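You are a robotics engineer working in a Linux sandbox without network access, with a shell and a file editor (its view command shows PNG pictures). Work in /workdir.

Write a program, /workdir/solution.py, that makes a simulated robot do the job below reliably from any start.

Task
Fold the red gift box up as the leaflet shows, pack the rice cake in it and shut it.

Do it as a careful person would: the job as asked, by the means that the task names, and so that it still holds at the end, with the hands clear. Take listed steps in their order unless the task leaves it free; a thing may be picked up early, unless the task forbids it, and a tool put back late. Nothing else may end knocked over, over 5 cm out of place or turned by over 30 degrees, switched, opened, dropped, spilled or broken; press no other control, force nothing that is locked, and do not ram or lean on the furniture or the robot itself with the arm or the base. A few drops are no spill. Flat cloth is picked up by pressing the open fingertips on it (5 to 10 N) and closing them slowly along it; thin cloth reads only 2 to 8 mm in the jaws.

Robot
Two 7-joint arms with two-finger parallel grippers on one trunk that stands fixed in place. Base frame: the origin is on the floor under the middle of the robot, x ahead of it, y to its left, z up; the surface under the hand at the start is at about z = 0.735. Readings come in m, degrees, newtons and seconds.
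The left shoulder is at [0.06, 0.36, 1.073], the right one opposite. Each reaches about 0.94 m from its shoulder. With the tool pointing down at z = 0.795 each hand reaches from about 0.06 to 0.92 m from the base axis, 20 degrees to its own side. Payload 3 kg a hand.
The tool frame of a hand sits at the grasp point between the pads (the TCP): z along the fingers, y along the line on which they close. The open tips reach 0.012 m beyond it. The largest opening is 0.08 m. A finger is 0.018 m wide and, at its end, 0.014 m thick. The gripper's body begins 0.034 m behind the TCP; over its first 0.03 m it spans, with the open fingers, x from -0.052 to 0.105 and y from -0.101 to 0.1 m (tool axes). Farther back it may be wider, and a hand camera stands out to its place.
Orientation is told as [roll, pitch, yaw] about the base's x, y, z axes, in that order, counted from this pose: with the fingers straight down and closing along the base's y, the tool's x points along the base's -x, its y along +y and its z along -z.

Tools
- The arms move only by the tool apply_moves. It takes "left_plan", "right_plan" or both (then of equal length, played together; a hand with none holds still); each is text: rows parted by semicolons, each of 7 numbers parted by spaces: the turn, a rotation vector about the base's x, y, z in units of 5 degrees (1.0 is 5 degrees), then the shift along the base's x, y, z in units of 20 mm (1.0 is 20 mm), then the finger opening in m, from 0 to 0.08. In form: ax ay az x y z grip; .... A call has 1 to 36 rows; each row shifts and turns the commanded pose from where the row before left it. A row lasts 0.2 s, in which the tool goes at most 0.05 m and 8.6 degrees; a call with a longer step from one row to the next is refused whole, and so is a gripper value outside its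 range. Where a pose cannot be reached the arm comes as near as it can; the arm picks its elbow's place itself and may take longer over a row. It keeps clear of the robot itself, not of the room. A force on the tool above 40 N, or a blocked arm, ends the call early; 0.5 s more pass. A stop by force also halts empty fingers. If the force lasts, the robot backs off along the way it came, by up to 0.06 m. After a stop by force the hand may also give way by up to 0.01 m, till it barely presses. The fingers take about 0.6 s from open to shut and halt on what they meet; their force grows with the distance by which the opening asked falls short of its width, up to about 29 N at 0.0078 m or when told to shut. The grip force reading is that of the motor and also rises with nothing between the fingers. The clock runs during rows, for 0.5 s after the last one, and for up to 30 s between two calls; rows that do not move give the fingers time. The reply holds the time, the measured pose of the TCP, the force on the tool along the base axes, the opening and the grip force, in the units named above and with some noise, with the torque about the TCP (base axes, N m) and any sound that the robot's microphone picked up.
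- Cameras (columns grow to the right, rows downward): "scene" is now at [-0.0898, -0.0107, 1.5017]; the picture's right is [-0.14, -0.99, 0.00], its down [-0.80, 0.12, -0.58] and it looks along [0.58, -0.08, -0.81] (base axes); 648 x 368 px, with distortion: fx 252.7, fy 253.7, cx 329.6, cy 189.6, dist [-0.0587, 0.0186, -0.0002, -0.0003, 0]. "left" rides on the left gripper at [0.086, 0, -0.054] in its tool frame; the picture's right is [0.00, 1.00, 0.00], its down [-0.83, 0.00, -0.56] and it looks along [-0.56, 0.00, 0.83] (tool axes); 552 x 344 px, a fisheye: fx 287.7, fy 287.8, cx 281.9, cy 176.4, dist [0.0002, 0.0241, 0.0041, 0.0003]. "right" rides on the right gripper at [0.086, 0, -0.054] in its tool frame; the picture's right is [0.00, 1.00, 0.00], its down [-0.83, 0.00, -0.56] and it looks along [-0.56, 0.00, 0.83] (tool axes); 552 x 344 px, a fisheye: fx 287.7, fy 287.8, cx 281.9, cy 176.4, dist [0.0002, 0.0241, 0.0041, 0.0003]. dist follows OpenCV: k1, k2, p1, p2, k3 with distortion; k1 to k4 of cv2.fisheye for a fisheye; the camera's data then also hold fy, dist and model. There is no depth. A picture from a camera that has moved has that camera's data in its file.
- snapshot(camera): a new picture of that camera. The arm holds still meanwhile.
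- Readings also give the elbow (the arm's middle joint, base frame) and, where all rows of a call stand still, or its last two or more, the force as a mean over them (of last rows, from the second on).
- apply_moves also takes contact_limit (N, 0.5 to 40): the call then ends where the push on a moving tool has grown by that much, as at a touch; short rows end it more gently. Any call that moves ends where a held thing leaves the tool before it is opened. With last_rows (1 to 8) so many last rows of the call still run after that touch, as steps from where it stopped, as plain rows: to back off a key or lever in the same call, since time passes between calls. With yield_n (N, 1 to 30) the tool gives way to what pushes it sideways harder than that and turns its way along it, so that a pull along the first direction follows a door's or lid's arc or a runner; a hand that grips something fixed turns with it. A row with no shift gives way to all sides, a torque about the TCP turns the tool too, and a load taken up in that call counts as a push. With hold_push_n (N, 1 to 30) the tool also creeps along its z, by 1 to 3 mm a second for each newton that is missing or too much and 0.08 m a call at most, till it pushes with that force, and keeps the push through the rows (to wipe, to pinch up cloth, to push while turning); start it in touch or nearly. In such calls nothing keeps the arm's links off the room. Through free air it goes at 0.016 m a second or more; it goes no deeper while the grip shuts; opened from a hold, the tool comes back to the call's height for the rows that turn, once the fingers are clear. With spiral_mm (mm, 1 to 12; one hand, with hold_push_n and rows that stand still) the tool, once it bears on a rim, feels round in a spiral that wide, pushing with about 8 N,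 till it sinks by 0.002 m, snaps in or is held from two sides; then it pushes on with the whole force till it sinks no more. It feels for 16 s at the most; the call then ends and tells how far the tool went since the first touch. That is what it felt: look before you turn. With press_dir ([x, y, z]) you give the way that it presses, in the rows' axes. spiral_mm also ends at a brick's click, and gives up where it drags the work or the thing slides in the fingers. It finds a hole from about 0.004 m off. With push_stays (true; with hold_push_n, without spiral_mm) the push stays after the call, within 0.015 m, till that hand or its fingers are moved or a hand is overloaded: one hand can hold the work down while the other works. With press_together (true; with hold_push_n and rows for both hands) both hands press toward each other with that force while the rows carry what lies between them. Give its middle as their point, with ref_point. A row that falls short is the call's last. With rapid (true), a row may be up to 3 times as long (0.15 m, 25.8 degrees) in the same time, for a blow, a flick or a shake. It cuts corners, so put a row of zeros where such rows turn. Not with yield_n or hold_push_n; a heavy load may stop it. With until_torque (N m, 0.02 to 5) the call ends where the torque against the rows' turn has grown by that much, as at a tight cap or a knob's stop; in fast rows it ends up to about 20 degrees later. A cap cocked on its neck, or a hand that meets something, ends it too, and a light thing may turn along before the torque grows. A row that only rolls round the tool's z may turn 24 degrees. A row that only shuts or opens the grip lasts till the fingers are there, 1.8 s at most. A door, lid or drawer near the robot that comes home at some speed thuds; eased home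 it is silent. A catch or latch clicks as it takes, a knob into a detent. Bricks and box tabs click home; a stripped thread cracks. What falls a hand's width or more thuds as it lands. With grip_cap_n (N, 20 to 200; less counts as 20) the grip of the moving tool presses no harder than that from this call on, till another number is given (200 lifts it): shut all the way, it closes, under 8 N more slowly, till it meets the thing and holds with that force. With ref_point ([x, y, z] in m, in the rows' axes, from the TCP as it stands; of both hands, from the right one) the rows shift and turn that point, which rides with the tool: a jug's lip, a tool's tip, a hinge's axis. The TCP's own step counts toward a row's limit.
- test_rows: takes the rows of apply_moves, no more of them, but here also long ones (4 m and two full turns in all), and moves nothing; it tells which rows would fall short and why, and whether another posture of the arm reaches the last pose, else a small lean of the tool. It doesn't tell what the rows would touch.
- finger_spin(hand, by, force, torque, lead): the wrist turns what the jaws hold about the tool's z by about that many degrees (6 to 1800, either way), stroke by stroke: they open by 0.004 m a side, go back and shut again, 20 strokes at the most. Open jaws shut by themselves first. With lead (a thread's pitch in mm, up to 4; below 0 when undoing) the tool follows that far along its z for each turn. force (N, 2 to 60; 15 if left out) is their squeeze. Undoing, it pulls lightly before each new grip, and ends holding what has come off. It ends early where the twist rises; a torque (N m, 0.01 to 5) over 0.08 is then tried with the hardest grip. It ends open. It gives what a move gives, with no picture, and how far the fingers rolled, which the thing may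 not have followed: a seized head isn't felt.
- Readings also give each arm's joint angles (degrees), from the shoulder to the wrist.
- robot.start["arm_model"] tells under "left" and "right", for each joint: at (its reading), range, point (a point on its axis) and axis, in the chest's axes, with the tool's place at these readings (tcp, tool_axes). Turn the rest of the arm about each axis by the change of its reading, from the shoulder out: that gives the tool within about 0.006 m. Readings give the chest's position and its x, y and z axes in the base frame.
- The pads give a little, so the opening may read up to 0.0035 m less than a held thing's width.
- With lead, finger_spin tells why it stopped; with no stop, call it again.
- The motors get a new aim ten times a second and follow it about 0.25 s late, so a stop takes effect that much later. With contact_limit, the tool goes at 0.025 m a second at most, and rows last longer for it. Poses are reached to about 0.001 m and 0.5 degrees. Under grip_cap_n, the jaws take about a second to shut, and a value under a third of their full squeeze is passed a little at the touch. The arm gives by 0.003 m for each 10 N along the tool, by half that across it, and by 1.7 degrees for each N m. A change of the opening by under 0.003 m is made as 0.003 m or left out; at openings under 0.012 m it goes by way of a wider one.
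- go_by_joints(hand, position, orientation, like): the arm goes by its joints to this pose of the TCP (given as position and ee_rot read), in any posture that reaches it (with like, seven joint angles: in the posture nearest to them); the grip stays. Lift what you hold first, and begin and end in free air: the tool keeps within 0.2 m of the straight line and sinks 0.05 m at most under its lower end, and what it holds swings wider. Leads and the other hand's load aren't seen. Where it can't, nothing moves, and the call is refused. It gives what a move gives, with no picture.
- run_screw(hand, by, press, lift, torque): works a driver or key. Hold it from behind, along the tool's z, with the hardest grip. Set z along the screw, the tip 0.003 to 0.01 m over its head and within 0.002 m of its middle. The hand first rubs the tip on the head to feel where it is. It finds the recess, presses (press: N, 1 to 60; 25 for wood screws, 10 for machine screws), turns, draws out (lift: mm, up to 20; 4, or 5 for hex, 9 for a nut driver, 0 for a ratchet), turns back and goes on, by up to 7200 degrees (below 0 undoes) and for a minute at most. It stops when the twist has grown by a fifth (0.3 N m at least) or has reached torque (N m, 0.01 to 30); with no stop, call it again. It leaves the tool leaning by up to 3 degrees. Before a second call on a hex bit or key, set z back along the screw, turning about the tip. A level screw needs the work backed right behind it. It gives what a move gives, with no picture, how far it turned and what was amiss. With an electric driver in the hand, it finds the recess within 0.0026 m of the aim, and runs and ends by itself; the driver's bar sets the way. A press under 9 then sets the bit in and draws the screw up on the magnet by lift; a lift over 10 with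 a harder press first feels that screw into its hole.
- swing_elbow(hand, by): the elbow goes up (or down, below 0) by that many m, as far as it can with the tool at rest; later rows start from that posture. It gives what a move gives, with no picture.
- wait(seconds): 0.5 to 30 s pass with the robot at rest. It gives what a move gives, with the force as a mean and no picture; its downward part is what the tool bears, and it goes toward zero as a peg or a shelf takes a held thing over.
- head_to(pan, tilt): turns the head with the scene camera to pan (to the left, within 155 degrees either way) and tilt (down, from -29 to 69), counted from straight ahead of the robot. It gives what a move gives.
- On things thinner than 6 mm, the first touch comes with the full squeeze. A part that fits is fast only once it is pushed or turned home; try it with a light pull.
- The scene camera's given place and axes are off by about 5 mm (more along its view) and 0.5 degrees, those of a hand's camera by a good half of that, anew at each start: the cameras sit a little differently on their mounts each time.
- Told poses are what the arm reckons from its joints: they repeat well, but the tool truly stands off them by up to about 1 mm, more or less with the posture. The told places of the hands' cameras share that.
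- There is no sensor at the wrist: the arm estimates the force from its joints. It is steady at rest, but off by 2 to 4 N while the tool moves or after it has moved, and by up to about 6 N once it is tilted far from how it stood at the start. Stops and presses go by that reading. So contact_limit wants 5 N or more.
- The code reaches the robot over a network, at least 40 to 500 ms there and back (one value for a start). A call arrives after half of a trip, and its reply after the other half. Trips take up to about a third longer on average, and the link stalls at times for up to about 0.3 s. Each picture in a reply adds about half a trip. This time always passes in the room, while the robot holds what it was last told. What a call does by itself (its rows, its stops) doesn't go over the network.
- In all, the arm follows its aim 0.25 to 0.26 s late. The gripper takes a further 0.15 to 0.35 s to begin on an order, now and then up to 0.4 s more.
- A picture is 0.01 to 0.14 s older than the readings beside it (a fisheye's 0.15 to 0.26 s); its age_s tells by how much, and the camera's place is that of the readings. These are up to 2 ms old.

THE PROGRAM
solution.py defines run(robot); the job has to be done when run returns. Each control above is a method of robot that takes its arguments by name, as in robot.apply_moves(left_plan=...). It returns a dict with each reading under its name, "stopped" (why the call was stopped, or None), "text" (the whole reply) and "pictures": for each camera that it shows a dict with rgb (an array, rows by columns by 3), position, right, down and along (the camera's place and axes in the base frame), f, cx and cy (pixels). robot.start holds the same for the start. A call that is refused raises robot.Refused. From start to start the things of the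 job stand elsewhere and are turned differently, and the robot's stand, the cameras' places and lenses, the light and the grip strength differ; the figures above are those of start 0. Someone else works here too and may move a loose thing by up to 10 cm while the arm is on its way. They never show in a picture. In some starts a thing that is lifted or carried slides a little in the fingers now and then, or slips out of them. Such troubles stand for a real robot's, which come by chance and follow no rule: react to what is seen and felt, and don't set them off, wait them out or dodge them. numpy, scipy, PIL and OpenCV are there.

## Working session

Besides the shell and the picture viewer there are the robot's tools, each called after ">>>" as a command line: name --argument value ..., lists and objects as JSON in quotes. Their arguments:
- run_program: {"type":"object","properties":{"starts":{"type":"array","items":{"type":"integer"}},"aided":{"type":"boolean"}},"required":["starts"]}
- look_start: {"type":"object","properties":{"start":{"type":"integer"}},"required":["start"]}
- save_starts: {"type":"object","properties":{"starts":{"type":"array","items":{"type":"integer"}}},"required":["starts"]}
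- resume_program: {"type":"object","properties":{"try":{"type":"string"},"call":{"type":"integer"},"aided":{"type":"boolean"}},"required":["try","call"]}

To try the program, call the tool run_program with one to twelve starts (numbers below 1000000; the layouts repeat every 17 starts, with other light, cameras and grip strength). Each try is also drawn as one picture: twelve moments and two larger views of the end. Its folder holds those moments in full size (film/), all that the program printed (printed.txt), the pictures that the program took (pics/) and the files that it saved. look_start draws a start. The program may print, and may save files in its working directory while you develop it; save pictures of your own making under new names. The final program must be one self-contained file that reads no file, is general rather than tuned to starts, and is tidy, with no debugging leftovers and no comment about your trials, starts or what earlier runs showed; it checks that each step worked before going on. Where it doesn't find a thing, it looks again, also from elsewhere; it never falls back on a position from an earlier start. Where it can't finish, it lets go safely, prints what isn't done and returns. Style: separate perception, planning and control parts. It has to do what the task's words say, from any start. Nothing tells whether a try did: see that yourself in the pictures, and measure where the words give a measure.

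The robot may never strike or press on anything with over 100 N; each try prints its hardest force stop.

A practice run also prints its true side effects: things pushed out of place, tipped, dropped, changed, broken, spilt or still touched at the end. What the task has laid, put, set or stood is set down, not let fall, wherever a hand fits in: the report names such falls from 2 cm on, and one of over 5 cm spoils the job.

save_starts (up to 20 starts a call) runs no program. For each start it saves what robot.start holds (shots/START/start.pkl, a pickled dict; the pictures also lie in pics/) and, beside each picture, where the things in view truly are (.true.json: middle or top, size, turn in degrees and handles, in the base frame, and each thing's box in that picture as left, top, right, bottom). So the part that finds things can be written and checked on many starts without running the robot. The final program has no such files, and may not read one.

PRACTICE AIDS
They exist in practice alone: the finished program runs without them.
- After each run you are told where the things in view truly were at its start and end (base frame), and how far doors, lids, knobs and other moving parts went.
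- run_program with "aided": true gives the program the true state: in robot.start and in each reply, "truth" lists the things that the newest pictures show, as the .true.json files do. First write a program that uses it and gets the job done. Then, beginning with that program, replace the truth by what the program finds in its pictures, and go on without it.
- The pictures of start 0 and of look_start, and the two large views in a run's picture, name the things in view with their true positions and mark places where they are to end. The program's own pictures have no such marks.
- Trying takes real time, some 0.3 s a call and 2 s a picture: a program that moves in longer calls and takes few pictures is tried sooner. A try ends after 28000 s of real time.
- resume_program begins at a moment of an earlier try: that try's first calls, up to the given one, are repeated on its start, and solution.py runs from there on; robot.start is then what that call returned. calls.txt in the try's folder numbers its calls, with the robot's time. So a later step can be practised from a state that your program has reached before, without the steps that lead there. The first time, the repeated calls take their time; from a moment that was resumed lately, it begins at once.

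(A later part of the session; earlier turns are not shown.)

```bash
cd /workdir && cat src/d_job.py
```

```text
# ---------------------------------------------------------------------------------------------
# The job, step by step
# ---------------------------------------------------------------------------------------------

PLAIN, MIRRORED = 1, -1  # mirrored, a plan for the right hand and side is played by the left hand on the left side
SIDE = {PLAIN: "right", MIRRORED: "left"}
TRIES = 3
ARM_STIFFNESS = 4.5  # N for each mm


class GiveUp(Exception):
    """A step did not work however often it was tried."""


class Job:
    def __init__(self, robot):
        self.arms = Arms(robot)
        self.eyes = Eyes(self.arms)
        self.box = self.board = self.cake = None
        self.seen = FLAT
        self.moved_last = ()

    # Means that all steps share

    def now(self, side):
        return self.arms.aimed(self.box.frame.mirrored(side))

    def angle(self, crease):
        return self.box.angles[crease]

    def wall_and_lid(self):
        return self.angle("back wall"), self.angle("back wall") + self.angle("lid")

    def expect(self, angles, shift=0):
        self.box = Box(self.box.frame.moved(shift), {**self.box.angles, **angles})

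    def play(self, side, beats, later=(), **options):
        """After a stop, a hand that holds the box goes back to where it began."""
        frame, before = self.box.frame.mirrored(side), self.now(side)
        hands = {hand for each in beats for hand in each.ways}
        pinching = {hand for hand in hands if self.arms.pinches(frame.hand(hand))}
        self.moved_last = [frame.hand(hand) for hand in hands]
        try:
            self.arms.play(frame, beats, later, **options)
        except Trouble:
            pinching = {hand for hand in pinching if self.arms.pinches(frame.hand(hand))}
            holders = {hand: before[hand] for hand in HANDS if hand not in hands or hand in pinching}
            if holders:
                self.arms.play(frame, [beat(FOLD, **holders)])
            raise

    def within_reach(self, side, plans):
        """The first of the plans that stretches neither arm, else the one that stretches them least."""
        frame = self.box.frame.mirrored(side)

        def stretch(plan):
            return max(self.arms.arm[frame.hand(hand)].stretch(frame.pose_to_base(pose)) for each in plan
                       for hand, way in each.ways.items() for pose in way)
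        return min(plans, key=lambda plan: max(stretch(plan), 1))

    def bear_down(self, side, hand, force):
        """A hand that touches the card sinks or rises until it presses with about that force."""
        missing = force - self.arms.force(self.box.frame.mirrored(side).hand(hand))[2]
        if abs(missing) > 3:
            self.play(side, bear_down(self.now(side), hand, np.clip(missing / ARM_STIFFNESS, -3, 3.5)))

    def back_off(self):
        free = [hand for hand in self.moved_last if not self.arms.pinches(hand)]
        for plan in (draw_back, stand_up) if free else ():
            with contextlib.suppress(Trouble):
                self.arms.play(GROUND, plan(self.arms.aimed(GROUND), free))
                return

    def park_hands(self):
        for side in (PLAIN, MIRRORED):
            self.play(side, park(self.now(side)))

    def look(self, changed=()):
        """Measures the box anew; if it is not to be made out, again from farther off."""
        for _ in range(TRIES):
            held = any(map(self.arms.pinches, HANDS))
            box = locate_box(self.box, self.eyes.views(), changed, self.seen, 1.2 if held else 3)
            if box:
                self.box, self.seen = box, box.angles
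                return
            self.back_off()
        raise GiveUp("the box is not to be seen")

    def attempt(self, what, step, *arguments):
        """Repeats a step until it tells that it has worked."""
        for _ in range(TRIES):
            try:
                if step(*arguments):
                    return
                print(f"Trying to {what}: it has not worked yet.")
            except Trouble as trouble:
                print(f"Trying to {what}: {trouble}.")
                self.back_off()
                if self.board:
                    self.look([crease for crease in ("front wall", "back wall", "lid") if self.angle(crease) < 80])
        raise GiveUp(f"could not {what}")

    def folded(self, crease, expected, least):
        """Looks whether a crease has been folded far enough."""
        self.expect({crease: expected})
        self.look([crease])
        return (self.angle(crease) - least) * (expected - least) >= 0

    def hold(self, side, hand, plan):
        """Unless the hand pinches card already, it takes hold by the plan."""
        def take():
            self.play(side, plan(self.now(side)))
            if not self.arms.pinches(holder):
                raise Trouble("the jaws are empty")
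            return True
        holder = self.box.frame.mirrored(side).hand(hand)
        if not self.arms.pinches(holder):
            self.attempt("take hold of the box", take)

    def hold_front_wall(self, side=PLAIN):
        self.hold(side, "left", lambda now: take_front_wall(now, self.angle("front wall")))

    def hold_right_wall(self):
        self.hold(PLAIN, "right", lambda _: clamp_side())

    def hold_left_wall(self):
        self.hold(PLAIN, "left", take_side_wall)

    def hold_lid(self, low):
        self.hold(MIRRORED, "left", lambda now: take_lid(now, *self.wall_and_lid(), low))

    def regrip_lid(self, changed, low):
        """Lets the box settle on the board before it is measured."""
        self.play(MIRRORED, set_gap(self.now(MIRRORED), "left", 30))
        self.look(changed)
        self.play(MIRRORED, retake_lid(*self.wall_and_lid(), low))

    # Finding things and making room

    def survey(self):
        blank = find_blank(self.eyes.views())
        if not blank:
            pan, tilt = self.arms.reply["head pan, tilt"]
            self.arms.call("head_to", pan=-20 * np.sign(pan), tilt=tilt)
            self.arms.play(GROUND.moved(420, -120), survey(0))
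            return False
        self.box, views = blank, []
        for view in (0, 1):
            self.play(PLAIN, survey(view))
            views += self.eyes.views()
        blank = self.eyes.calibrate(find_blank(views) or blank, views)
        if blank:
            self.box, self.board = blank, find_board(views, blank.frame)
            self.cake = find_cake(views, self.board, self.board.origin, 560)
        return bool(blank)

    def search_cake(self):
        """The left hand looks down where the cake was last seen, then round about."""
        if self.now(PLAIN)["right"].point[1] > -100:
            self.play(PLAIN, clear_off(self.now(PLAIN)))
        guess = self.cake or Cake(self.board.to_base((-60, BOARD_HALF[1], 20)), self.board.yaw, 0)
        first = steering(self.board, guess)[0]
        others = [Frame(first.origin + (x, y, 0), -90) for x, y in ((-120, 60), (-60, -150), (-140, -330))]
        for frame in (first, *others):
            self.arms.play(frame, over_cake(self.arms.aimed(frame), 200))
            cake = find_cake(self.eyes.views(), self.board, frame.origin, 260)
            if cake:
                self.cake = cake
                return
        raise GiveUp("the rice cake is not to be seen")

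    def make_room(self):
        self.arms.spread_elbows()
        self.attempt("find the flat box", self.survey)
        self.attempt("line the rice cake up", self.line_cake_up)
        if not choose_workplace(self.board, self.cake):
            self.attempt("move the rice cake aside", self.move_cake_aside)
        self.play(PLAIN, survey(1))
        self.look()

    def move_cake_aside(self):
        place = choose_cake_place(self.board, self.workplace())
        end = hold_of(self.box.frame, place)
        start = hold_now(self.now(PLAIN)) or self.take_cake(lambda hold: slide_cake(hold, end))
        self.play(PLAIN, slide_cake(start, end))
        self.cake = place
        self.search_cake()
        return np.linalg.norm(self.cake.centre - place.centre) < 30

    def workplace(self):
        return choose_workplace(self.board, self.cake) or choose_workplace(self.board) or self.board.moved(-160)

    # Leaflet step 2: front and back wall

    def fold_long_walls(self):
        side = MIRRORED if self.box.frame.yaw > 20 else PLAIN
        self.attempt("ease the back crease", self.ease_back_crease, side)
        self.attempt("fold the front wall", self.fold_front_wall, side)
        self.attempt("fold the back wall", self.fold_back_wall, side)
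        self.attempt("bring the box to the workplace", self.carry_box, side)
        if side == MIRRORED:
            self.play(side, let_go_front(self.now(side)))
            self.look()

    def overhang(self):
        return -BOARD_HALF[0] - self.board.from_base(self.box.frame.to_base((-HALF_WIDTH - WALL, 0, 0)))[0]

    def slide_to_edge(self):
        distance = 22 - self.overhang()
        choices = (WING_EDGE, WING_EDGE), (WING_EDGE, FLAP_EDGE), (FLAP_EDGE, WING_EDGE)
        self.play(PLAIN, self.within_reach(PLAIN, [slide_forward(distance, *edges) for edges in choices]))
        self.expect({}, -distance)
        self.look()
        return self.overhang() > 12

    def offer_front_edge(self, side):
        """A pad only gets under the front edge where that overhangs the board, which may be close to the trunk."""
        if self.overhang() < 12 and self.angle("front wall") < 12:
            self.attempt("slide the blank over the board's edge", self.slide_to_edge)
        if self.now(side)["left"].gap > SCOOP_GAP:
            self.play(side, set_gap(self.now(side), "left", SCOOP_GAP))

    def press_blank(self, side, u, force):
        self.play(side, touch_blank(self.now(side), u))
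        self.bear_down(side, "right", force)

    def ease_back_crease(self, side):
        self.offer_front_edge(side)
        self.press_blank(side, 70, 22)
        self.play(side, ease_back_crease(self.now(side)))
        self.press_blank(side, 12, 27)
        self.play(side, leave_front_edge())
        self.expect({"front wall": 0}, 3)
        return self.folded("back wall", 11, 6)

    def fold_front_wall(self, side):
        self.offer_front_edge(side)
        if self.now(side)["right"].point[2] > 25:
            self.press_blank(side, 12, 27)
        self.play(side, fold_front_wall(self.now(side)))
        self.expect({"back wall": 11}, 2)
        return self.folded("front wall", 64, 48)

    def fold_back_wall(self, side):
        self.play(side, hold_side_flap())
        self.bear_down(side, "left", 18)
        wall = max(self.angle("back wall"), 11)
        plans = [fold_back_wall(self.now(side), wall, v, gap) for v, gap in ((10, 76), (-32, 40))]
        self.play(side, self.within_reach(side, plans))
        self.expect({}, -6)
        return self.folded("back wall", 61, 46)

    def carry_box(self, side):
        self.hold_front_wall(side)
        frame, target = self.box.frame.mirrored(side), self.workplace()
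        self.play(side, carry(self.now(side), *frame.from_base(target.origin)[:2], side * (target.yaw - frame.yaw)))
        self.box = self.box._replace(frame=target)
        self.look()
        return np.linalg.norm(self.box.frame.origin - target.origin) < 15 and abs(self.box.frame.yaw - target.yaw) < 6

    # Leaflet steps 3 and 4: ears and outer walls

    def fold_ears_and_flaps(self):
        for end in ("back", "front"):
            self.attempt(f"fold the right {end} ear", self.fold_ear, PLAIN, end)
        self.attempt("raise the right side", self.raise_side, PLAIN)
        self.expect({"back wall": self.angle("back wall") + 3})
        self.hold_lid(low=False)
        self.play(PLAIN, let_go_front(self.now(PLAIN)))
        self.look()
        for end in ("front", "back"):
            self.attempt(f"fold the left {end} ear", self.fold_ear, MIRRORED, end)
        self.regrip_lid(["back wall"], low=False)
        self.attempt("raise the left side", self.raise_side, MIRRORED)

    def hold_for_side(self, side):
        if side == PLAIN:
            self.hold_front_wall()
        else:
            self.hold_lid(low=False)

    def fold_ear(self, side, end):
        self.hold_for_side(side)
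        self.play(side, fold_ear(1 if end == "back" else -1, self.angle(f"{end} wall") + 1))
        self.expect({"back wall": min(self.angle("back wall"), 53)})
        return self.folded(f"{SIDE[side]} {end} ear", 70, 48)

    def raise_side(self, side):
        self.hold_for_side(side)
        self.play(side, raise_side(self.now(side), *{PLAIN: (224, 4), MIRRORED: (98, 6.5)}[side]))
        return self.folded(f"{SIDE[side]} outer wall", 45, 32)

    # Leaflet step 5: inner walls

    def fold_double_walls(self):
        self.attempt("set the front and back wall upright", self.bar_left_side)
        self.attempt("fold the right double wall", self.fold_double_wall, PLAIN)
        self.hold_lid(low=True)
        self.lift_bar()
        self.attempt("fold the left double wall", self.fold_double_wall, MIRRORED)

    def bar_left_side(self):
        """The left palm holds the left flap over the ears, and so both long walls, while the right side is folded."""
        self.hold_lid(low=False)
        if self.angle("left wall top") > 70:
            self.lift_bar()
        self.attempt("right the back wall", self.right_back_wall)
        self.play(MIRRORED, bar_side(self.now(MIRRORED)))
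        self.play(MIRRORED, let_go_lid(self.now(MIRRORED)))
        self.play(PLAIN, park(self.now(PLAIN)))
        self.expect({"front wall": 84, "back wall": 85, "lid": 0, "right outer wall": 18,
                     "left outer wall": 90, "left wall top": 90, "left front ear": 90, "left back ear": 90}, 15)
        self.look(["back wall", "front wall", "right outer wall"])
        return min(self.angle("front wall"), self.angle("back wall")) > 72

    def right_back_wall(self):
        self.hold_lid(low=False)
        self.play(MIRRORED, swing_lid(self.now(MIRRORED), 85 - self.angle("back wall")))
        self.expect({"lid": 4}, -5)
        return self.folded("back wall", 80, 66)

    def lift_bar(self):
        self.play(MIRRORED, lift_bar(self.now(MIRRORED)))
        self.expect({"left outer wall": 47, "left wall top": 54, "left front ear": 83})
        self.regrip_lid(["left outer wall"], low=True)

    def fold_double_wall(self, side):
        outer, top, inner = (f"{SIDE[side]} {part}" for part in ("outer wall", "wall top", "inner wall"))
        if side == MIRRORED:
            self.hold_lid(low=True)
        self.arms.heard = ""
        with contextlib.suppress(Trouble):
            self.play(side, roll_side(side == PLAIN or self.angle(outer) < 34))
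            self.latch(side)
        latched = "click" in self.arms.heard
        if latched:
            self.expect({outer: 90, top: 82, inner: 98, f"{SIDE[side]} front ear": 90, f"{SIDE[side]} back ear": 90,
                         "front wall": 88, "back wall": 88})
            if side == MIRRORED:
                self.play(side, let_go_lid(self.now(side)))
        self.play(side, leave_side(self.now(side)))
        self.look([] if latched else [outer, top, inner])
        return latched

    def latch(self, side):
        """The tab lies over its slot when the double wall is squeezed just flat; a harder squeeze keeps it up."""
        hand, asked = SIDE[side], 7.0
        self.play(side, seat_side())
        for _ in range(7):
            self.play(side, squeeze_side(asked, 21))
            gap, grip = self.arms.gap(hand), self.arms.grip(hand)
            if gap < DOUBLE_WALL - 1.5:
                return
            for stroke in (press_side(asked, 10.5), squeeze_side(asked, 13)):
                if "click" not in self.arms.heard:
                    self.play(side, stroke)
            if "click" in self.arms.heard:
                self.play(side, squeeze_side(0, 20))
                return
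            stiffness = np.clip(grip / max(gap - asked, 0.5), 2, 8)
            asked = max(DOUBLE_WALL - (10 if gap < DOUBLE_WALL + 0.5 else max(12, grip + 3)) / stiffness, 0)

    # The rice cake

    def open_lid(self):
        self.attempt("fold the left lid wing", self.fold_wing, MIRRORED)
        self.attempt("bend the lid back", self.push_lid_back)
        self.play(PLAIN, leave_side(self.now(PLAIN)))
        self.look()

    def push_lid_back(self):
        self.hold_right_wall()
        self.play(MIRRORED, push_lid_back(self.now(MIRRORED), self.angle("back wall")))
        return self.folded("lid", -53, -38)

    def check_cake(self):
        """Looks whether the cake still lies where the hands are going."""
        cake = follow_cake(self.eyes.views(), self.board, self.cake)
        if not cake or np.linalg.norm(cake.centre - self.cake.centre) > 12:
            self.cake = cake or self.cake
            raise Trouble("the rice cake is no longer where it was")
        self.cake = cake._replace(centre=(cake.centre + self.cake.centre) / 2)

    def line_cake_up(self):
        self.search_cake()
        if not lies_ready(self.board, self.cake):
            self.steer_cake()
            self.search_cake()
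        return lies_ready(self.board, self.cake)

    def steer_cake(self):
        self.moved_last = ["left"]
        frame = steering(self.board, self.cake)[0]
        self.arms.play(frame, over_cake(self.arms.aimed(frame), 80))
        self.check_cake()
        frame, swing = steering(self.board, self.cake)
        place = cake_in_lane(self.board, self.board.from_base(frame.origin)[0])
        plan = steer_cake(swing, frame.from_base(place.centre)[:2])
        self.arms.play(frame, over_cake(self.arms.aimed(frame), 60), astride_cake() + plan)
        self.arms.play(frame, astride_cake(), contact_limit=6)
        self.check_cake()
        self.arms.play(frame, plan)
        self.cake = place

    def take_cake(self, onward):
        """Both hands take the cake by its ends, with their elbows placed for the plan that goes on from that hold."""
        self.attempt("line the rice cake up", self.line_cake_up)
        for flight in over_cake_ends(self.now(PLAIN), hold_of(self.box.frame, self.cake)):
            self.play(PLAIN, [flight])
        self.check_cake()
        hold = hold_of(self.box.frame, self.cake)
        self.play(PLAIN, [fly(**cake_ends(hold, CLEAR_SPAN, 35))], take_cake_ends(hold) + onward(hold))
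        self.play(PLAIN, beside_cake_ends(hold), contact_limit=6)
        self.check_cake()
        self.play(PLAIN, take_cake_ends(hold))
        return hold

    def pack_cake(self):
        self.attempt("pack the rice cake", self.lay_cake)

    def lay_cake(self):
        start = hold_now(self.now(PLAIN)) or self.take_cake(lambda hold: bring_cake(hold) + lay_cake())
        self.play(PLAIN, bring_cake(start))
        if cake_is_at(self.eyes.views(), held_cake(self.box.frame, OVER_BOX)):
            self.play(PLAIN, lay_cake())
        self.play(PLAIN, clear_off(self.now(PLAIN)))
        self.park_hands()
        self.look()
        return cake_is_inside(self.box, self.eyes.views())

    def put_cake_back(self):
        start, end = hold_now(self.now(PLAIN)), hold_of(self.box.frame, self.cake)
        with contextlib.suppress(Trouble):
            self.play(PLAIN, return_cake(start, end), contact_limit=8)
        self.play(PLAIN, release_cake(hold_now(self.now(PLAIN)) or end))

    # Leaflet steps 6 and 7: wings, tuck flap and lid

    def fold_lid_flaps(self):
        self.attempt("right the lid", self.right_lid)
        self.attempt("fold the tuck flap", self.fold_tuck)
        self.hold_left_wall()
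        self.play(MIRRORED, let_go_lid(self.now(MIRRORED)))
        self.look(["lid"])
        self.attempt("fold the right lid wing", self.fold_wing, PLAIN)
        self.play(PLAIN, park(self.now(PLAIN)))
        self.play(MIRRORED, leave_side(self.now(MIRRORED)))
        self.look(["lid"])

    def right_lid(self):
        self.hold_lid(low=True)
        self.play(MIRRORED, set_lid(self.now(MIRRORED), *self.wall_and_lid(), [(88, 103), (88, 85)]))
        return self.folded("lid", -2, -15)

    def fold_tuck(self):
        self.hold_lid(low=True)
        self.play(PLAIN, fold_tuck(*self.wall_and_lid()))
        return self.folded("tuck flap", 66, 48)

    def fold_wing(self, side):
        if side == PLAIN:
            self.hold_left_wall()
        else:
            self.hold_right_wall()
        wall, lid = self.wall_and_lid()
        self.play(side, fold_wing(self.now(side), wall, lid + 3))
        self.expect({"lid": self.angle("lid") - 7 * (side == PLAIN)})
        return self.folded(f"{SIDE[side]} lid wing", 74, 52)

    def shut_lid(self):
        self.attempt("shut the lid", self.close_lid)

    def close_lid(self):
        if self.angle("lid") < 24:
            self.attempt("guide the wings into the box", self.guide_wings)
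        if self.angle("lid") < 62:
            self.tuck_flap_in()
        if not self.lid_stays_down():
            return False
        self.play(MIRRORED, press_lid_home())
        return self.lid_stays_down() and self.angle("lid") > 85.5

    def guide_wings(self):
        wall, lid = self.wall_and_lid()
        self.play(PLAIN, take_wings(wall, lid) + wings_in(wall, lid, 147) + crease_lid(wall))
        self.expect({"left lid wing": 87, "right lid wing": 87, "tuck flap": 63}, -4)
        return self.folded("lid", 35, 24)

    def tuck_flap_in(self):
        self.play(MIRRORED, hold_wall_top())
        if self.angle("lid") < 40:
            self.expect({"lid": 41}, 3)
        self.look()
        wall, lid = self.wall_and_lid()
        fold = min(self.angle("tuck flap"), 64)
        self.play(MIRRORED, take_ridge(wall, lid, fold) + lower_lid(wall) + tuck_in(wall) + press_lid())

    def lid_stays_down(self):
        """With both hands clear, the lid springs up again unless its flap is in the box."""
        self.park_hands()
        self.expect({"lid": 90, "tuck flap": 88})
        self.look(["lid"])
        down = lid_is_down(self.box, self.eyes.views())
        if not down:
            self.expect({"lid": 46, "tuck flap": 48})
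        return down

    def let_go(self):
        if self.cake and hold_now(self.now(PLAIN)):
            self.put_cake_back()
        now = self.arms.aimed(GROUND)
        self.arms.play(GROUND, [beat(**{hand: now[hand]._replace(gap=max(now[hand].gap, 24)) for hand in HANDS})])
        for _ in range(2):
            self.arms.play(GROUND, draw_back(self.arms.aimed(GROUND), HANDS))


def run(robot):
    job = Job(robot)
    stages = [("finding the things", job.make_room),
              ("front and back wall", job.fold_long_walls),
              ("ears and outer walls", job.fold_ears_and_flaps),
              ("inner walls", job.fold_double_walls),
              ("opening the lid", job.open_lid),
              ("packing the rice cake", job.pack_cake),
              ("lid wings and tuck flap", job.fold_lid_flaps),
              ("shutting the lid", job.shut_lid)]
    for index, (_, stage) in enumerate(stages):
        try:
            stage()
        except (GiveUp, Trouble) as reason:
            print(f"Stopped: {reason}. Not done: {', '.join(name for name, _ in stages[index:])}.")
            with contextlib.suppress(Trouble):
                job.let_go()
            return
    print("The box is folded, packed and shut.")
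```

```bash
cd /workdir && cat runs/090_start512/out.txt | cut -c1-220 | tail -60; ls runs/090_start512
```

```text
121 roll_side t=240  | l[ 1.  3. 15.] g0.0/26 r[-0.  2.  0.] g48.0/1 
122 seat_side t=242  | l[ 2.  2. 14.] g0.0/26 r[-1.  6. -2.] g24.9/3 
123 squeeze_side t=244  | l[ 2.  3. 15.] g0.0/26 r[-1.  1.  3.] g9.3/13 
124 press_side+squeeze_side t=247  | l[ 2.  3. 14.] g0.0/26 r[-5. -1. 21.] g9.5/14 heard: click
125 squeeze_side t=249  | l[ 2.  3. 14.] g0.0/26 r[-2. -2. -0.] g9.3/34 
126 leave_side t=253  | l[ 1.  4. 15.] g0.0/25 r[-0. -1. -0.] g40.4/0 
    look 129 [ 1. -3.  1.] 
130 take_lid~ t=261  | l[ 2.  4. 13.] g0.0/26 r[-1. -0.  1.] g2.7/33 
131 lift_bar~ t=264  | l[ 1.  1. -1.] g0.0/26 r[-2. -0.  0.] g2.7/33 
132 set_gap~ t=265  | l[ 1.  1. -1.] g0.0/26 r[-2.  0.  0.] g29.8/0 
    look 135 [-2.  1.  0.] lo=48
136 retake_lid~ t=269  | l[ 1.  2. -1.] g0.0/26 r[-2. -1.  2.] g2.9/33 
137 roll_side~ t=277  | l[3. 1. 0.] g48.3/1 r[-1.  2.  1.] g2.9/33 
138 seat_side~ t=278  | l[ 3. -1.  0.] g23.3/4 r[-2.  4.  1.] g2.9/33 
139 squeeze_side~ t=281  | l[1. 2. 4.] g9.3/15 r[-1. -1.  2.] g2.9/32 
140 press_side+squeeze_side~ t=283  | l[-1.  4. 20.] g9.5/16 r[-1. -2.  2.] g2.9/33 heard: click
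141 squeeze_side~ t=285  | l[ 1.  3. -0.] g9.3/33 r[-1. -1.  2.] g2.9/33 
142 let_go_lid~ t=287  | l[ 1.  2. -0.] g9.3/33 r[-2.  0. -0.] g39.9/0 
143 leave_side~ t=291  | l[ 1.  1. -1.] g40.4/0 r[-3.  0.  1.] g39.9/0 
    look 146 [-1. -1.  0.] 
148 clamp_side t=302  | l[-2.  0.  1.] g40.4/0 r[0. 1. 0.] g9.3/33 HOP
149 fold_wing~ t=309  | l[-2. -2. -0.] g60.4/0 r[-2.  0. -0.] g9.3/33 
    look 152 [-1.  2.  1.] lw=75
154 push_lid_back~ t=323  | l[-1. -0.  1.] g40.0/0 r[ 0. -0. -1.] g9.3/33 
    look 157 [ 1.  0. -0.] Lid=-52
158 leave_side t=329  | l[-1.  1. -0.] g40.0/0 r[-2.  1.  0.] g40.4/0 
    look 161 [-1. -1. -1.] 
162 over_cake t=334  | l[0. 0. 0.] g72.1/0 r[-2.  0.  1.] g40.4/0 
    cake 165 (array([543., 291., 756.]), -179)
166 over_cake_ends t=338  | l[1. 2. 1.] g80.0/0 r[-0. -1.  1.] g40.4/0 
167  t=342  | l[ 1.  3. -1.] g80.0/0 r[-1. -0. -1.] g80.0/0 right hand out of reach, approached as far as the arm can: row 12 (row 12: the arm would meet the other arm; short by 0.004 m and 0.0 degrees) TROUBLE a hand fe
168  t=343  | l[1. 3. 0.] g80.0/0 r[-1.  1.  0.] g80.0/0 
Trying to pack the rice cake: a hand fell short.
169 draw_back t=344  | l[1. 3. 0.] g80.0/0 r[ 0. -0.  0.] g80.0/0 right hand out of reach, approached as far as the arm can: row 1 (row 1: the arm would meet the other arm; short by 0.015 m and 0.0 degrees) TROUBLE a han
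170 stand_up t=345  | l[2. 3. 0.] g80.0/0 r[ 0. -0.  0.] g80.0/0 right hand out of reach, approached as far as the arm can: row 1 (row 1: the arm would meet the other arm; short by 0.015 m and 3.0 degrees) TROUBLE a hand
    look 173 [ 0.  0. -1.] Lid=-50
174 clear_off t=351  | l[1. 2. 1.] g80.0/0 r[-1. -0. -0.] g76.0/0 
175 over_cake t=354  | l[ 2.  3. -1.] g72.1/0 r[-1.  1.  1.] g76.0/0 
    cake 178 (array([542., 291., 756.]), -179)
179 over_cake_ends t=358  | l[1. 1. 2.] g80.0/0 r[-2.  1.  0.] g76.0/0 
180  t=362  | l[ 2.  2. -0.] g80.0/0 r[-1.  0. -1.] g80.0/0 right hand out of reach, approached as far as the arm can: row 10 (row 10: the arm would meet the other arm; short by 0.036 m and 0.0 degrees) TROUBLE a hand fe
181  t=363  | l[ 1.  2. -0.] g80.0/0 r[-1.  0. -0.] g80.0/0 
Trying to pack the rice cake: a hand fell short.
182 draw_back t=364  | l[ 1.  1. -0.] g80.0/0 r[-1.  0. -1.] g80.0/0 right hand out of reach, approached as far as the arm can: row 1 (row 1: the arm would meet the other arm; short by 0.006 m and 0.0 degrees) TROUBLE a 
183 stand_up t=365  | l[ 1.  1. -0.] g80.0/0 r[-1.  0. -0.] g80.0/0 right hand out of reach, approached as far as the arm can: row 1 (row 1: the arm would meet the other arm; short by 0.014 m and 0.0 degrees) TROUBLE a h
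    look 186 [ 0. -0.  0.] Lid=-50
187 clear_off t=371  | l[ 1.  2. -1.] g80.0/0 r[-1.  1. -1.] g76.0/0 
188 over_cake t=374  | l[ 3.  2. -1.] g72.1/0 r[-0.  1. -0.] g76.0/0 
    cake 191 (array([543., 291., 756.]), -180)
192 over_cake_ends t=379  | l[1. 2. 0.] g80.0/0 r[-1.  1. -0.] g76.0/0 
193  t=383  | l[ 0. -0.  1.] g80.0/0 r[-1.  0.  0.] g80.0/0 right hand out of reach, approached as far as the arm can: row 10 (row 10: the arm would meet the other arm; short by 0.04 m and 0.0 degrees) TROUBLE a hand fel
194  t=384  | l[ 0. -0.  1.] g80.0/0 r[-1.  0.  0.] g80.0/0 
Trying to pack the rice cake: a hand fell short.
195 draw_back t=385  | l[ 0. -0.  1.] g80.0/0 r[-1.  1. -0.] g80.0/0 right hand out of reach, approached as far as the arm can: row 1 (row 1: the arm would meet the other arm; short by 0.008 m and 0.0 degrees) TROUBLE a 
196 stand_up t=386  | l[ 0. -0.  1.] g80.0/0 r[-1.  1. -0.] g80.0/0 right hand out of reach, approached as far as the arm can: row 1 (row 1: the arm would meet the other arm; short by 0.015 m and 0.0 degrees) TROUBLE a h
    look 199 [ 1. -0.  0.] Lid=-50
Stopped: could not pack the rice cake. Not done: packing the rice cake, lid wings and tuck flap, shutting the lid.
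200  t=389  | l[ 0. -0.  1.] g80.0/0 r[-1.  1. -0.] g80.0/0 
201 draw_back t=390  | l[0. 1. 1.] g80.0/0 r[ 1.  1. -0.] g80.0/0 
202 draw_back t=392  | l[2. 3. 0.] g80.0/0 r[-0.  1.  0.] g80.0/0 
calls.txt
film
film.png
log.jsonl
looks.jsonl
out.txt
pics
printed.txt
solution.py
state.jsonl
```

```bash
cd /workdir && cat src/c_plan.py | head -330
```

```text
# ---------------------------------------------------------------------------------------------
# Planning
# ---------------------------------------------------------------------------------------------

FRONT, BACK = (-HALF_WIDTH, CARD / 2), (HALF_WIDTH, CARD / 2)  # (u, z) of the two long creases
SCOOP_GAP = 24


def attitude(yaw=0.0, back=0.0, side=0.0):
    """Tool axes. At yaw 0 the jaws close along v, camera in front; the wrist leans to +u by back, to +v by side."""
    return turn("y", back) @ turn("x", -side) @ turn("z", yaw) @ FINGERS_DOWN


def put(spot, point, axes, gap):
    """The pose that brings a spot of the tool to a point."""
    return Pose(np.asarray(point, float) - axes @ np.asarray(spot, float), axes, gap)


def pad(finger, point, axes, gap):
    """The end of the pad of the finger on the tool's +y (1) or -y (-1) side is at the point."""
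    return put((0, finger * gap / 2, TIP), point, axes, gap)


def tips(point, axes, gap):
    """The fingertips stand on the point, with their lowest corner at its height."""
    corners = np.array([(x, y, z) for x, z in ((-9, 8.5), (-5.5, TIP), (5.5, TIP), (9, 8.5))
                        for y in (-gap / 2 - 13, gap / 2 + 13)])
    pose = put((0, 0, TIP), point, axes, gap)
    return shifted(pose, z=point[2] - (corners @ axes[2] + pose.point[2]).min())


def shifted(pose, u=0.0, v=0.0, z=0.0):
    return pose._replace(point=pose.point + (u, v, z))


def drawn_back(pose, distance):
    return pose._replace(point=pose.point - distance * pose.axes[:, 2])


def at_height(pose, z):
    return shifted(pose, z=z - pose.point[2])


def upright(pose):
    return pose._replace(axes=attitude(np.degrees(tilt_and_twist(pose.axes)[2])))


def about(crease, radius, elevation, v):
    """A point at that radius from a long crease; elevation counts from +u."""
    c, s = cos_sin(elevation)
    return np.array([crease[0] + radius * c, v, crease[1] + radius * s])


def mirror(pose):
    flip = np.diag([1.0, -1.0, 1.0])
    return Pose(flip @ pose.point, flip @ pose.axes @ flip, pose.gap)


def both(step, way, rows=1):
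    """The right hand goes the way, and the left one its mirror image."""
    return beat(step, rows, right=way, left=[mirror(pose) for pose in way])


HAND_ROOM = np.array([(25, 355), (47, 225), (82, 170)])  # corners (u, v) of the left hand's room beside the box
CAKE_LANE = BOARD_HALF[1] + 43  # the cake waits on the table, along the board's left edge


def cake_clearance(workplace, cake):
    """How far the cake lies from the left hand's room."""
    return (workplace.from_base(cake_hull(cake))[:, None, :2] - HAND_ROOM).max(2).min()


def choose_workplace(board, cake=None):
    """Of the places on the board that are clear of the leaflet and the cake, the one that the arms reach best."""
    def fits(place):
        floor = board.from_base(place.to_base([(u, v, 0) for u, v in PANELS["floor"].outline]))
        return ((np.abs(floor[:, :2]) < BOARD_HALF - 15).all() and board.from_base(place.origin)[0] <= -115
                and (cake is None or cake_clearance(place, cake) >= 10))

    def strain(place):
        x, y, _ = place.origin
        return np.hypot(2.5 * (x - 455), y + 160 - 1.5 * max(x - 470, 0))
    places = [GROUND.moved(x, y, yaw=-2) for x in range(410, 541, 5)
              for y in range(-260, -39, 5) if x <= 490 or y >= -90]
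    return min(filter(fits, places), key=strain, default=None)


def cake_in_lane(board, u, v=CAKE_LANE):
    return Cake(board.to_base((u, v, CAKE_SIZE[2] / 2 - BOARD)), board.yaw, 0)


def choose_cake_place(board, workplace):
    """Along the lane, no farther off than it takes."""
    cakes = [cake_in_lane(board, u, CAKE_LANE + 20) for u in range(-60, 131, 10)]
    return max(cakes, key=lambda cake: min(cake_clearance(workplace, cake), 25))


def draw_back(now, hands):
    return [beat(BRISK, **{hand: shifted(drawn_back(now[hand], 30), z=30) for hand in hands})]


def stand_up(now, hands):
    """For a hand that cannot draw back, because its wrist leans toward the robot."""
    return [beat(BRISK, **{hand: upright(shifted(now[hand], z=30)) for hand in hands})]


def survey(view):
    """Both hands look down on the blank: first from the front, then from the sides."""
    pose = (tips((20, -150, 240), attitude(back=15), 76), tips((50, -175, 200), attitude(90), 76))[view]
    return [both(FAST, [pose])._replace(free=True)]


WING_EDGE, FLAP_EDGE = (200, 110), (57, 185)


def slide_forward(distance, left, right):
    """Each hand pushes the far edge of the lid wing or of the side flap on its side."""
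    def pusher(edge, pushed, z):
        return tips((edge[0] - pushed, -edge[1], z), attitude(90, back=-12), 4)

    def pushers(pushed, z):
        return dict(left=mirror(pusher(left, pushed, z)), right=pusher(right, pushed, z))
    return [fly(**pushers(-8, 60)),
            beat(BRISK, **pushers(-8, 8)),
            beat(SLOW, **pushers(-8, -0.6)),
            beat(7, **pushers(distance, -0.6)),
            beat(BRISK, **pushers(distance - 4, 20)),
            both(FAST, [tips((40, -165, 150), attitude(90), 76)])]


def swung(pose, pivot, axis, angle):
    """The pose after a turn about a line through the pivot."""
    swing = turn(axis, angle)
    return Pose(swing @ (pose.point - pivot) + pivot, swing @ pose.axes, pose.gap)


def wall_grip(angle, v, gap=0, reach=40):
    """Jaws astride the front wall, which stands at that angle from flat."""
    return Pose(about(FRONT, reach, 180 - angle, v), attitude(-90, back=angle - 90), gap)


def front_scoop(u, z, back=-26, side=0):
    return pad(-1, (u, 18, z), attitude(-90, back, side), SCOOP_GAP)


def floor_holder(u, z):
    return tips((u, -95, z), attitude(back=30), 76)


def scoop_arc(crease, radius, end):
    start = [front_scoop(-104, -3), front_scoop(-100, 0, -28), front_scoop(-97, 5, -32)]
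    arc = [front_scoop(*about(crease, radius, 180 - a, 0)[::2], -32, np.interp(a, (12, 25, 55, 90), (0, 8, 10, 18)))
           for a in steps(600 / radius, end)]
    return start, arc


def touch_blank(now, u):
    return [fly(right=[at_height(now["right"], max(now["right"].point[2], 36)), floor_holder(u, 26)]),
            beat(BRISK, right=floor_holder(u, 11)),
            beat(SLOW, right=floor_holder(u, -1))]


def bear_down(now, hand, depth):
    return [beat(SLOW, **{hand: shifted(now[hand], z=-depth)})]


def scoop_front_edge(now, start):
    return [fly(left=[at_height(now["left"], max(now["left"].point[2], 56)), front_scoop(-112, 40, -12, 8)]),
            beat(BRISK, left=front_scoop(-112, 6)),
            beat(SLOW, left=[front_scoop(-112, -3), *start])]


def ease_back_crease(now):
    """With the back wall held down, lifting the front edge bends the back crease, so the lid stands off the board."""
    start, arc = scoop_arc(BACK, 142, 52)
    down = [shifted(pose, u=-3) for pose in arc[::-1]] + [front_scoop(-110, -3)]
    return [*scoop_front_edge(now, start), beat(BRISK, left=arc), beat(BRISK, left=down)]


def leave_front_edge():
    return [beat(BRISK, left=[front_scoop(-130, -2), front_scoop(-126, 50, -12, 8)])]


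def fold_front_wall(now):
    start, arc = scoop_arc(FRONT, 50, 132)
    return [*scoop_front_edge(now, start),
            beat(FOLD, left=arc),
            beat(rows=2),
            beat(BRISK, left=arc[::-1][:7] + [front_scoop(-90, 66, -32, 10)])]


def hold_side_flap():
    def holder(z):
        return tips((-4, 166, z), attitude(-90, side=24), 46)
    return [fly(left=[tips((-64, 136, 90), attitude(-90, side=10), 46), holder(40)]),
            beat(BRISK, left=holder(11)),
            beat(3, left=holder(-1))]


def fold_back_wall(now, wall, v, gap):
    """The fingers get under the far edge of the lid and bring it over."""
    def pusher(radius, elevation):
        return put((9, 0, TIP), about(BACK, radius, elevation, v), attitude(back=18), gap)
    under, above = max(wall - 3, 5), pusher(208, wall + 11)
    arc = [pusher(196, under)] + [pusher(182, a) for a in steps(under + 11, 140)]
    return [fly(right=[shifted(now["right"], z=35), shifted(above, u=-90, v=-60, z=40), shifted(above, z=25)]),
            beat(BRISK, right=pusher(208, under)),
            beat(FOLD, right=arc[:2]),
            beat(30, right=arc[2:]),
            beat(rows=2),
            beat(right=arc[::-1][:6] + [pusher(228, 72)])]


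def take_front_wall(now, angle):
    grip = wall_grip(angle, 70, 30, reach=32)
    return [fly(left=[upright(at_height(now["left"], 100)), drawn_back(grip, 70)],
                right=tips((60, -220, 200), attitude(), 76)),
            beat(BRISK, left=grip),
            beat(left=grip._replace(gap=0))]


def ear_point(end, wall, fold, along, up):
    """A point of the right ear of the front (-1) or back (1) wall: along from its hinge, up from the wall's foot."""
    (cw, sw), (cf, sf) = cos_sin(wall), cos_sin(fold)
    return np.array([end * (HALF_WIDTH + up * cw - along * sf * sw), -95 - along * cf,
                     CARD / 2 + up * sw + along * sf * cw])


def fold_ear(end, wall):
    """The pad of the outer finger meets the free edge of the front (-1) or back (1) ear aslant and sweeps it round."""
    slant = 45 if end > 0 else 35
    axes = attitude(end * slant, back=-10 if end > 0 else 0, side=-6)

    def pusher(fold):
        along, up = np.interp(fold, (45, 90), (40, 32)), np.interp(fold, (45, 90), (30, 24))
        return pad(-1, ear_point(end, wall, fold, along, up) - (0, 0, 9), axes, 40)
    c, s = cos_sin(slant)
    start = shifted(pusher(0), u=end * 12 * s, v=-12 * c)
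    arc = [pusher(fold) for fold in steps(0, 130 if end > 0 else 122, 15)]
    return [fly(right=at_height(start, 95)),
            beat(BRISK, right=start),
            beat(FOLD, right=arc),
            beat(),
            beat(BRISK, right=arc[::-1][:5] + [shifted(arc[3], u=end * 4, v=-4)]),
            beat(right=at_height(arc[3], 95))]


def carry(now, u, v, yaw):
    """The free hand goes along, which keeps it out of the way and the box in its sight."""
    return [beat(BRISK, **{hand: shifted(swung(now[hand], np.zeros(3), "z", yaw), u, v) for hand in HANDS})]


def beside(radius, elevation, inward=0.0, z=CARD / 2):
    """A point at that radius from a line along the right side; elevation counts from outward."""
    c, s = cos_sin(elevation)
    return np.array([0, -HALF_LENGTH + inward - radius * c, z + radius * s])


def raise_side(now, pivot, tilt):
    """The left hand tips the box about v = pivot; the right one gets a pad under the side flap and folds it up."""
    def scoop(point):
        return pad(-1, point, attitude(side=-27), 44)
    tipped = swung(now["left"], np.array([0, pivot, 0]), "x", -tilt)
    arc = [scoop(beside(np.interp(a, (20, 90), (112, 100)), a)) for a in steps(16, 106)]
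    return [fly(right=[at_height(now["right"], 100), scoop((0, -240, 70))]),
            beat(BRISK, left=tipped, right=scoop((0, -238, 12))),
            beat(FOLD, right=scoop((0, -217, 14))),
            beat(FOLD, left=now["left"], right=arc[0]),
            beat(BRISK, right=arc),
            beat(),
            beat(BRISK, right=arc[::-1][:5] + [scoop(beside(135, 45))])]


def let_go_front(now):
    opened = now["left"]._replace(gap=30)
    return [beat(left=opened), beat(left=[drawn_back(opened, 50), tips((-20, 230, 170), attitude(-45), 40)])]


def lid_grip(wall, lid, gap, low=False):
    """The left jaws astride the left edge of the lid; they reach past the wing at its upper end."""
    along, v, lean = (62, 85, 45) if low else (70, 80, 50)
    return Pose(on_lid(wall, lid, along, 0, v), attitude(90, back=90 - lid, side=lean), gap)


def take_lid(now, wall, lid, low=False):
    grip = lid_grip(wall, lid, 46, low)
    return [fly(left=[at_height(now["left"], 190), drawn_back(grip, 70)]),
            beat(BRISK, left=grip),
            beat(left=grip._replace(gap=0))]


def set_gap(now, hand, gap):
    return [beat(**{hand: now[hand]._replace(gap=gap)})]


def retake_lid(wall, lid, low):
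    return [beat(FOLD, left=lid_grip(wall, lid, 30, low)), beat(left=lid_grip(wall, lid, 0, low))]


def swing_lid(now, angle):
    return [beat(FOLD, left=[swung(now["left"], about(BACK, 0, 0, 0), "y", -a) for a in steps(0, angle)[1:]])]


def let_go_lid(now):
    opened = now["left"]._replace(gap=40)
    return [beat(left=opened), beat(left=drawn_back(opened, 70))]


def palm(u, v, z, lean=10, back=-23):
    """The inner edge of the right palm, where it meets the back of the rear finger, is at the point."""
    return put((-20, -25, -34), (u, v, z), attitude(90, back=back, side=-lean), 0)


def bar_side(now):
    """The palm lays the side flap over while the fingers right the front wall; the wall top then locks both ears.

    The hand leans toward the robot until it is down, or the wall's edge would jam on the finger's sloping back.
    """
    rise = [palm(-88, v, z, 14, 0) for v, z in ((-230, 58), (-204, 58), (-184, 76), (-160, 88), (-125, 88))]
    return [fly(right=[at_height(now["right"], 130), at_height(rise[0], 80)]),
            beat(BRISK, right=rise),
            beat(BRISK, right=palm(-98, -100, 86)),
            beat(FOLD, right=palm(-98, -77, 86)),
            beat(FOLD, right=palm(-44, -75, 89)),
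            beat(FOLD, right=palm(-42, -72, 69, 5)),
            beat(SLOW, right=[palm(-37, -70, 65, 2, -10), palm(-35, -68, 62, 0, 0), palm(-35, -64, 55, 0, 0)]),
            beat()]
```

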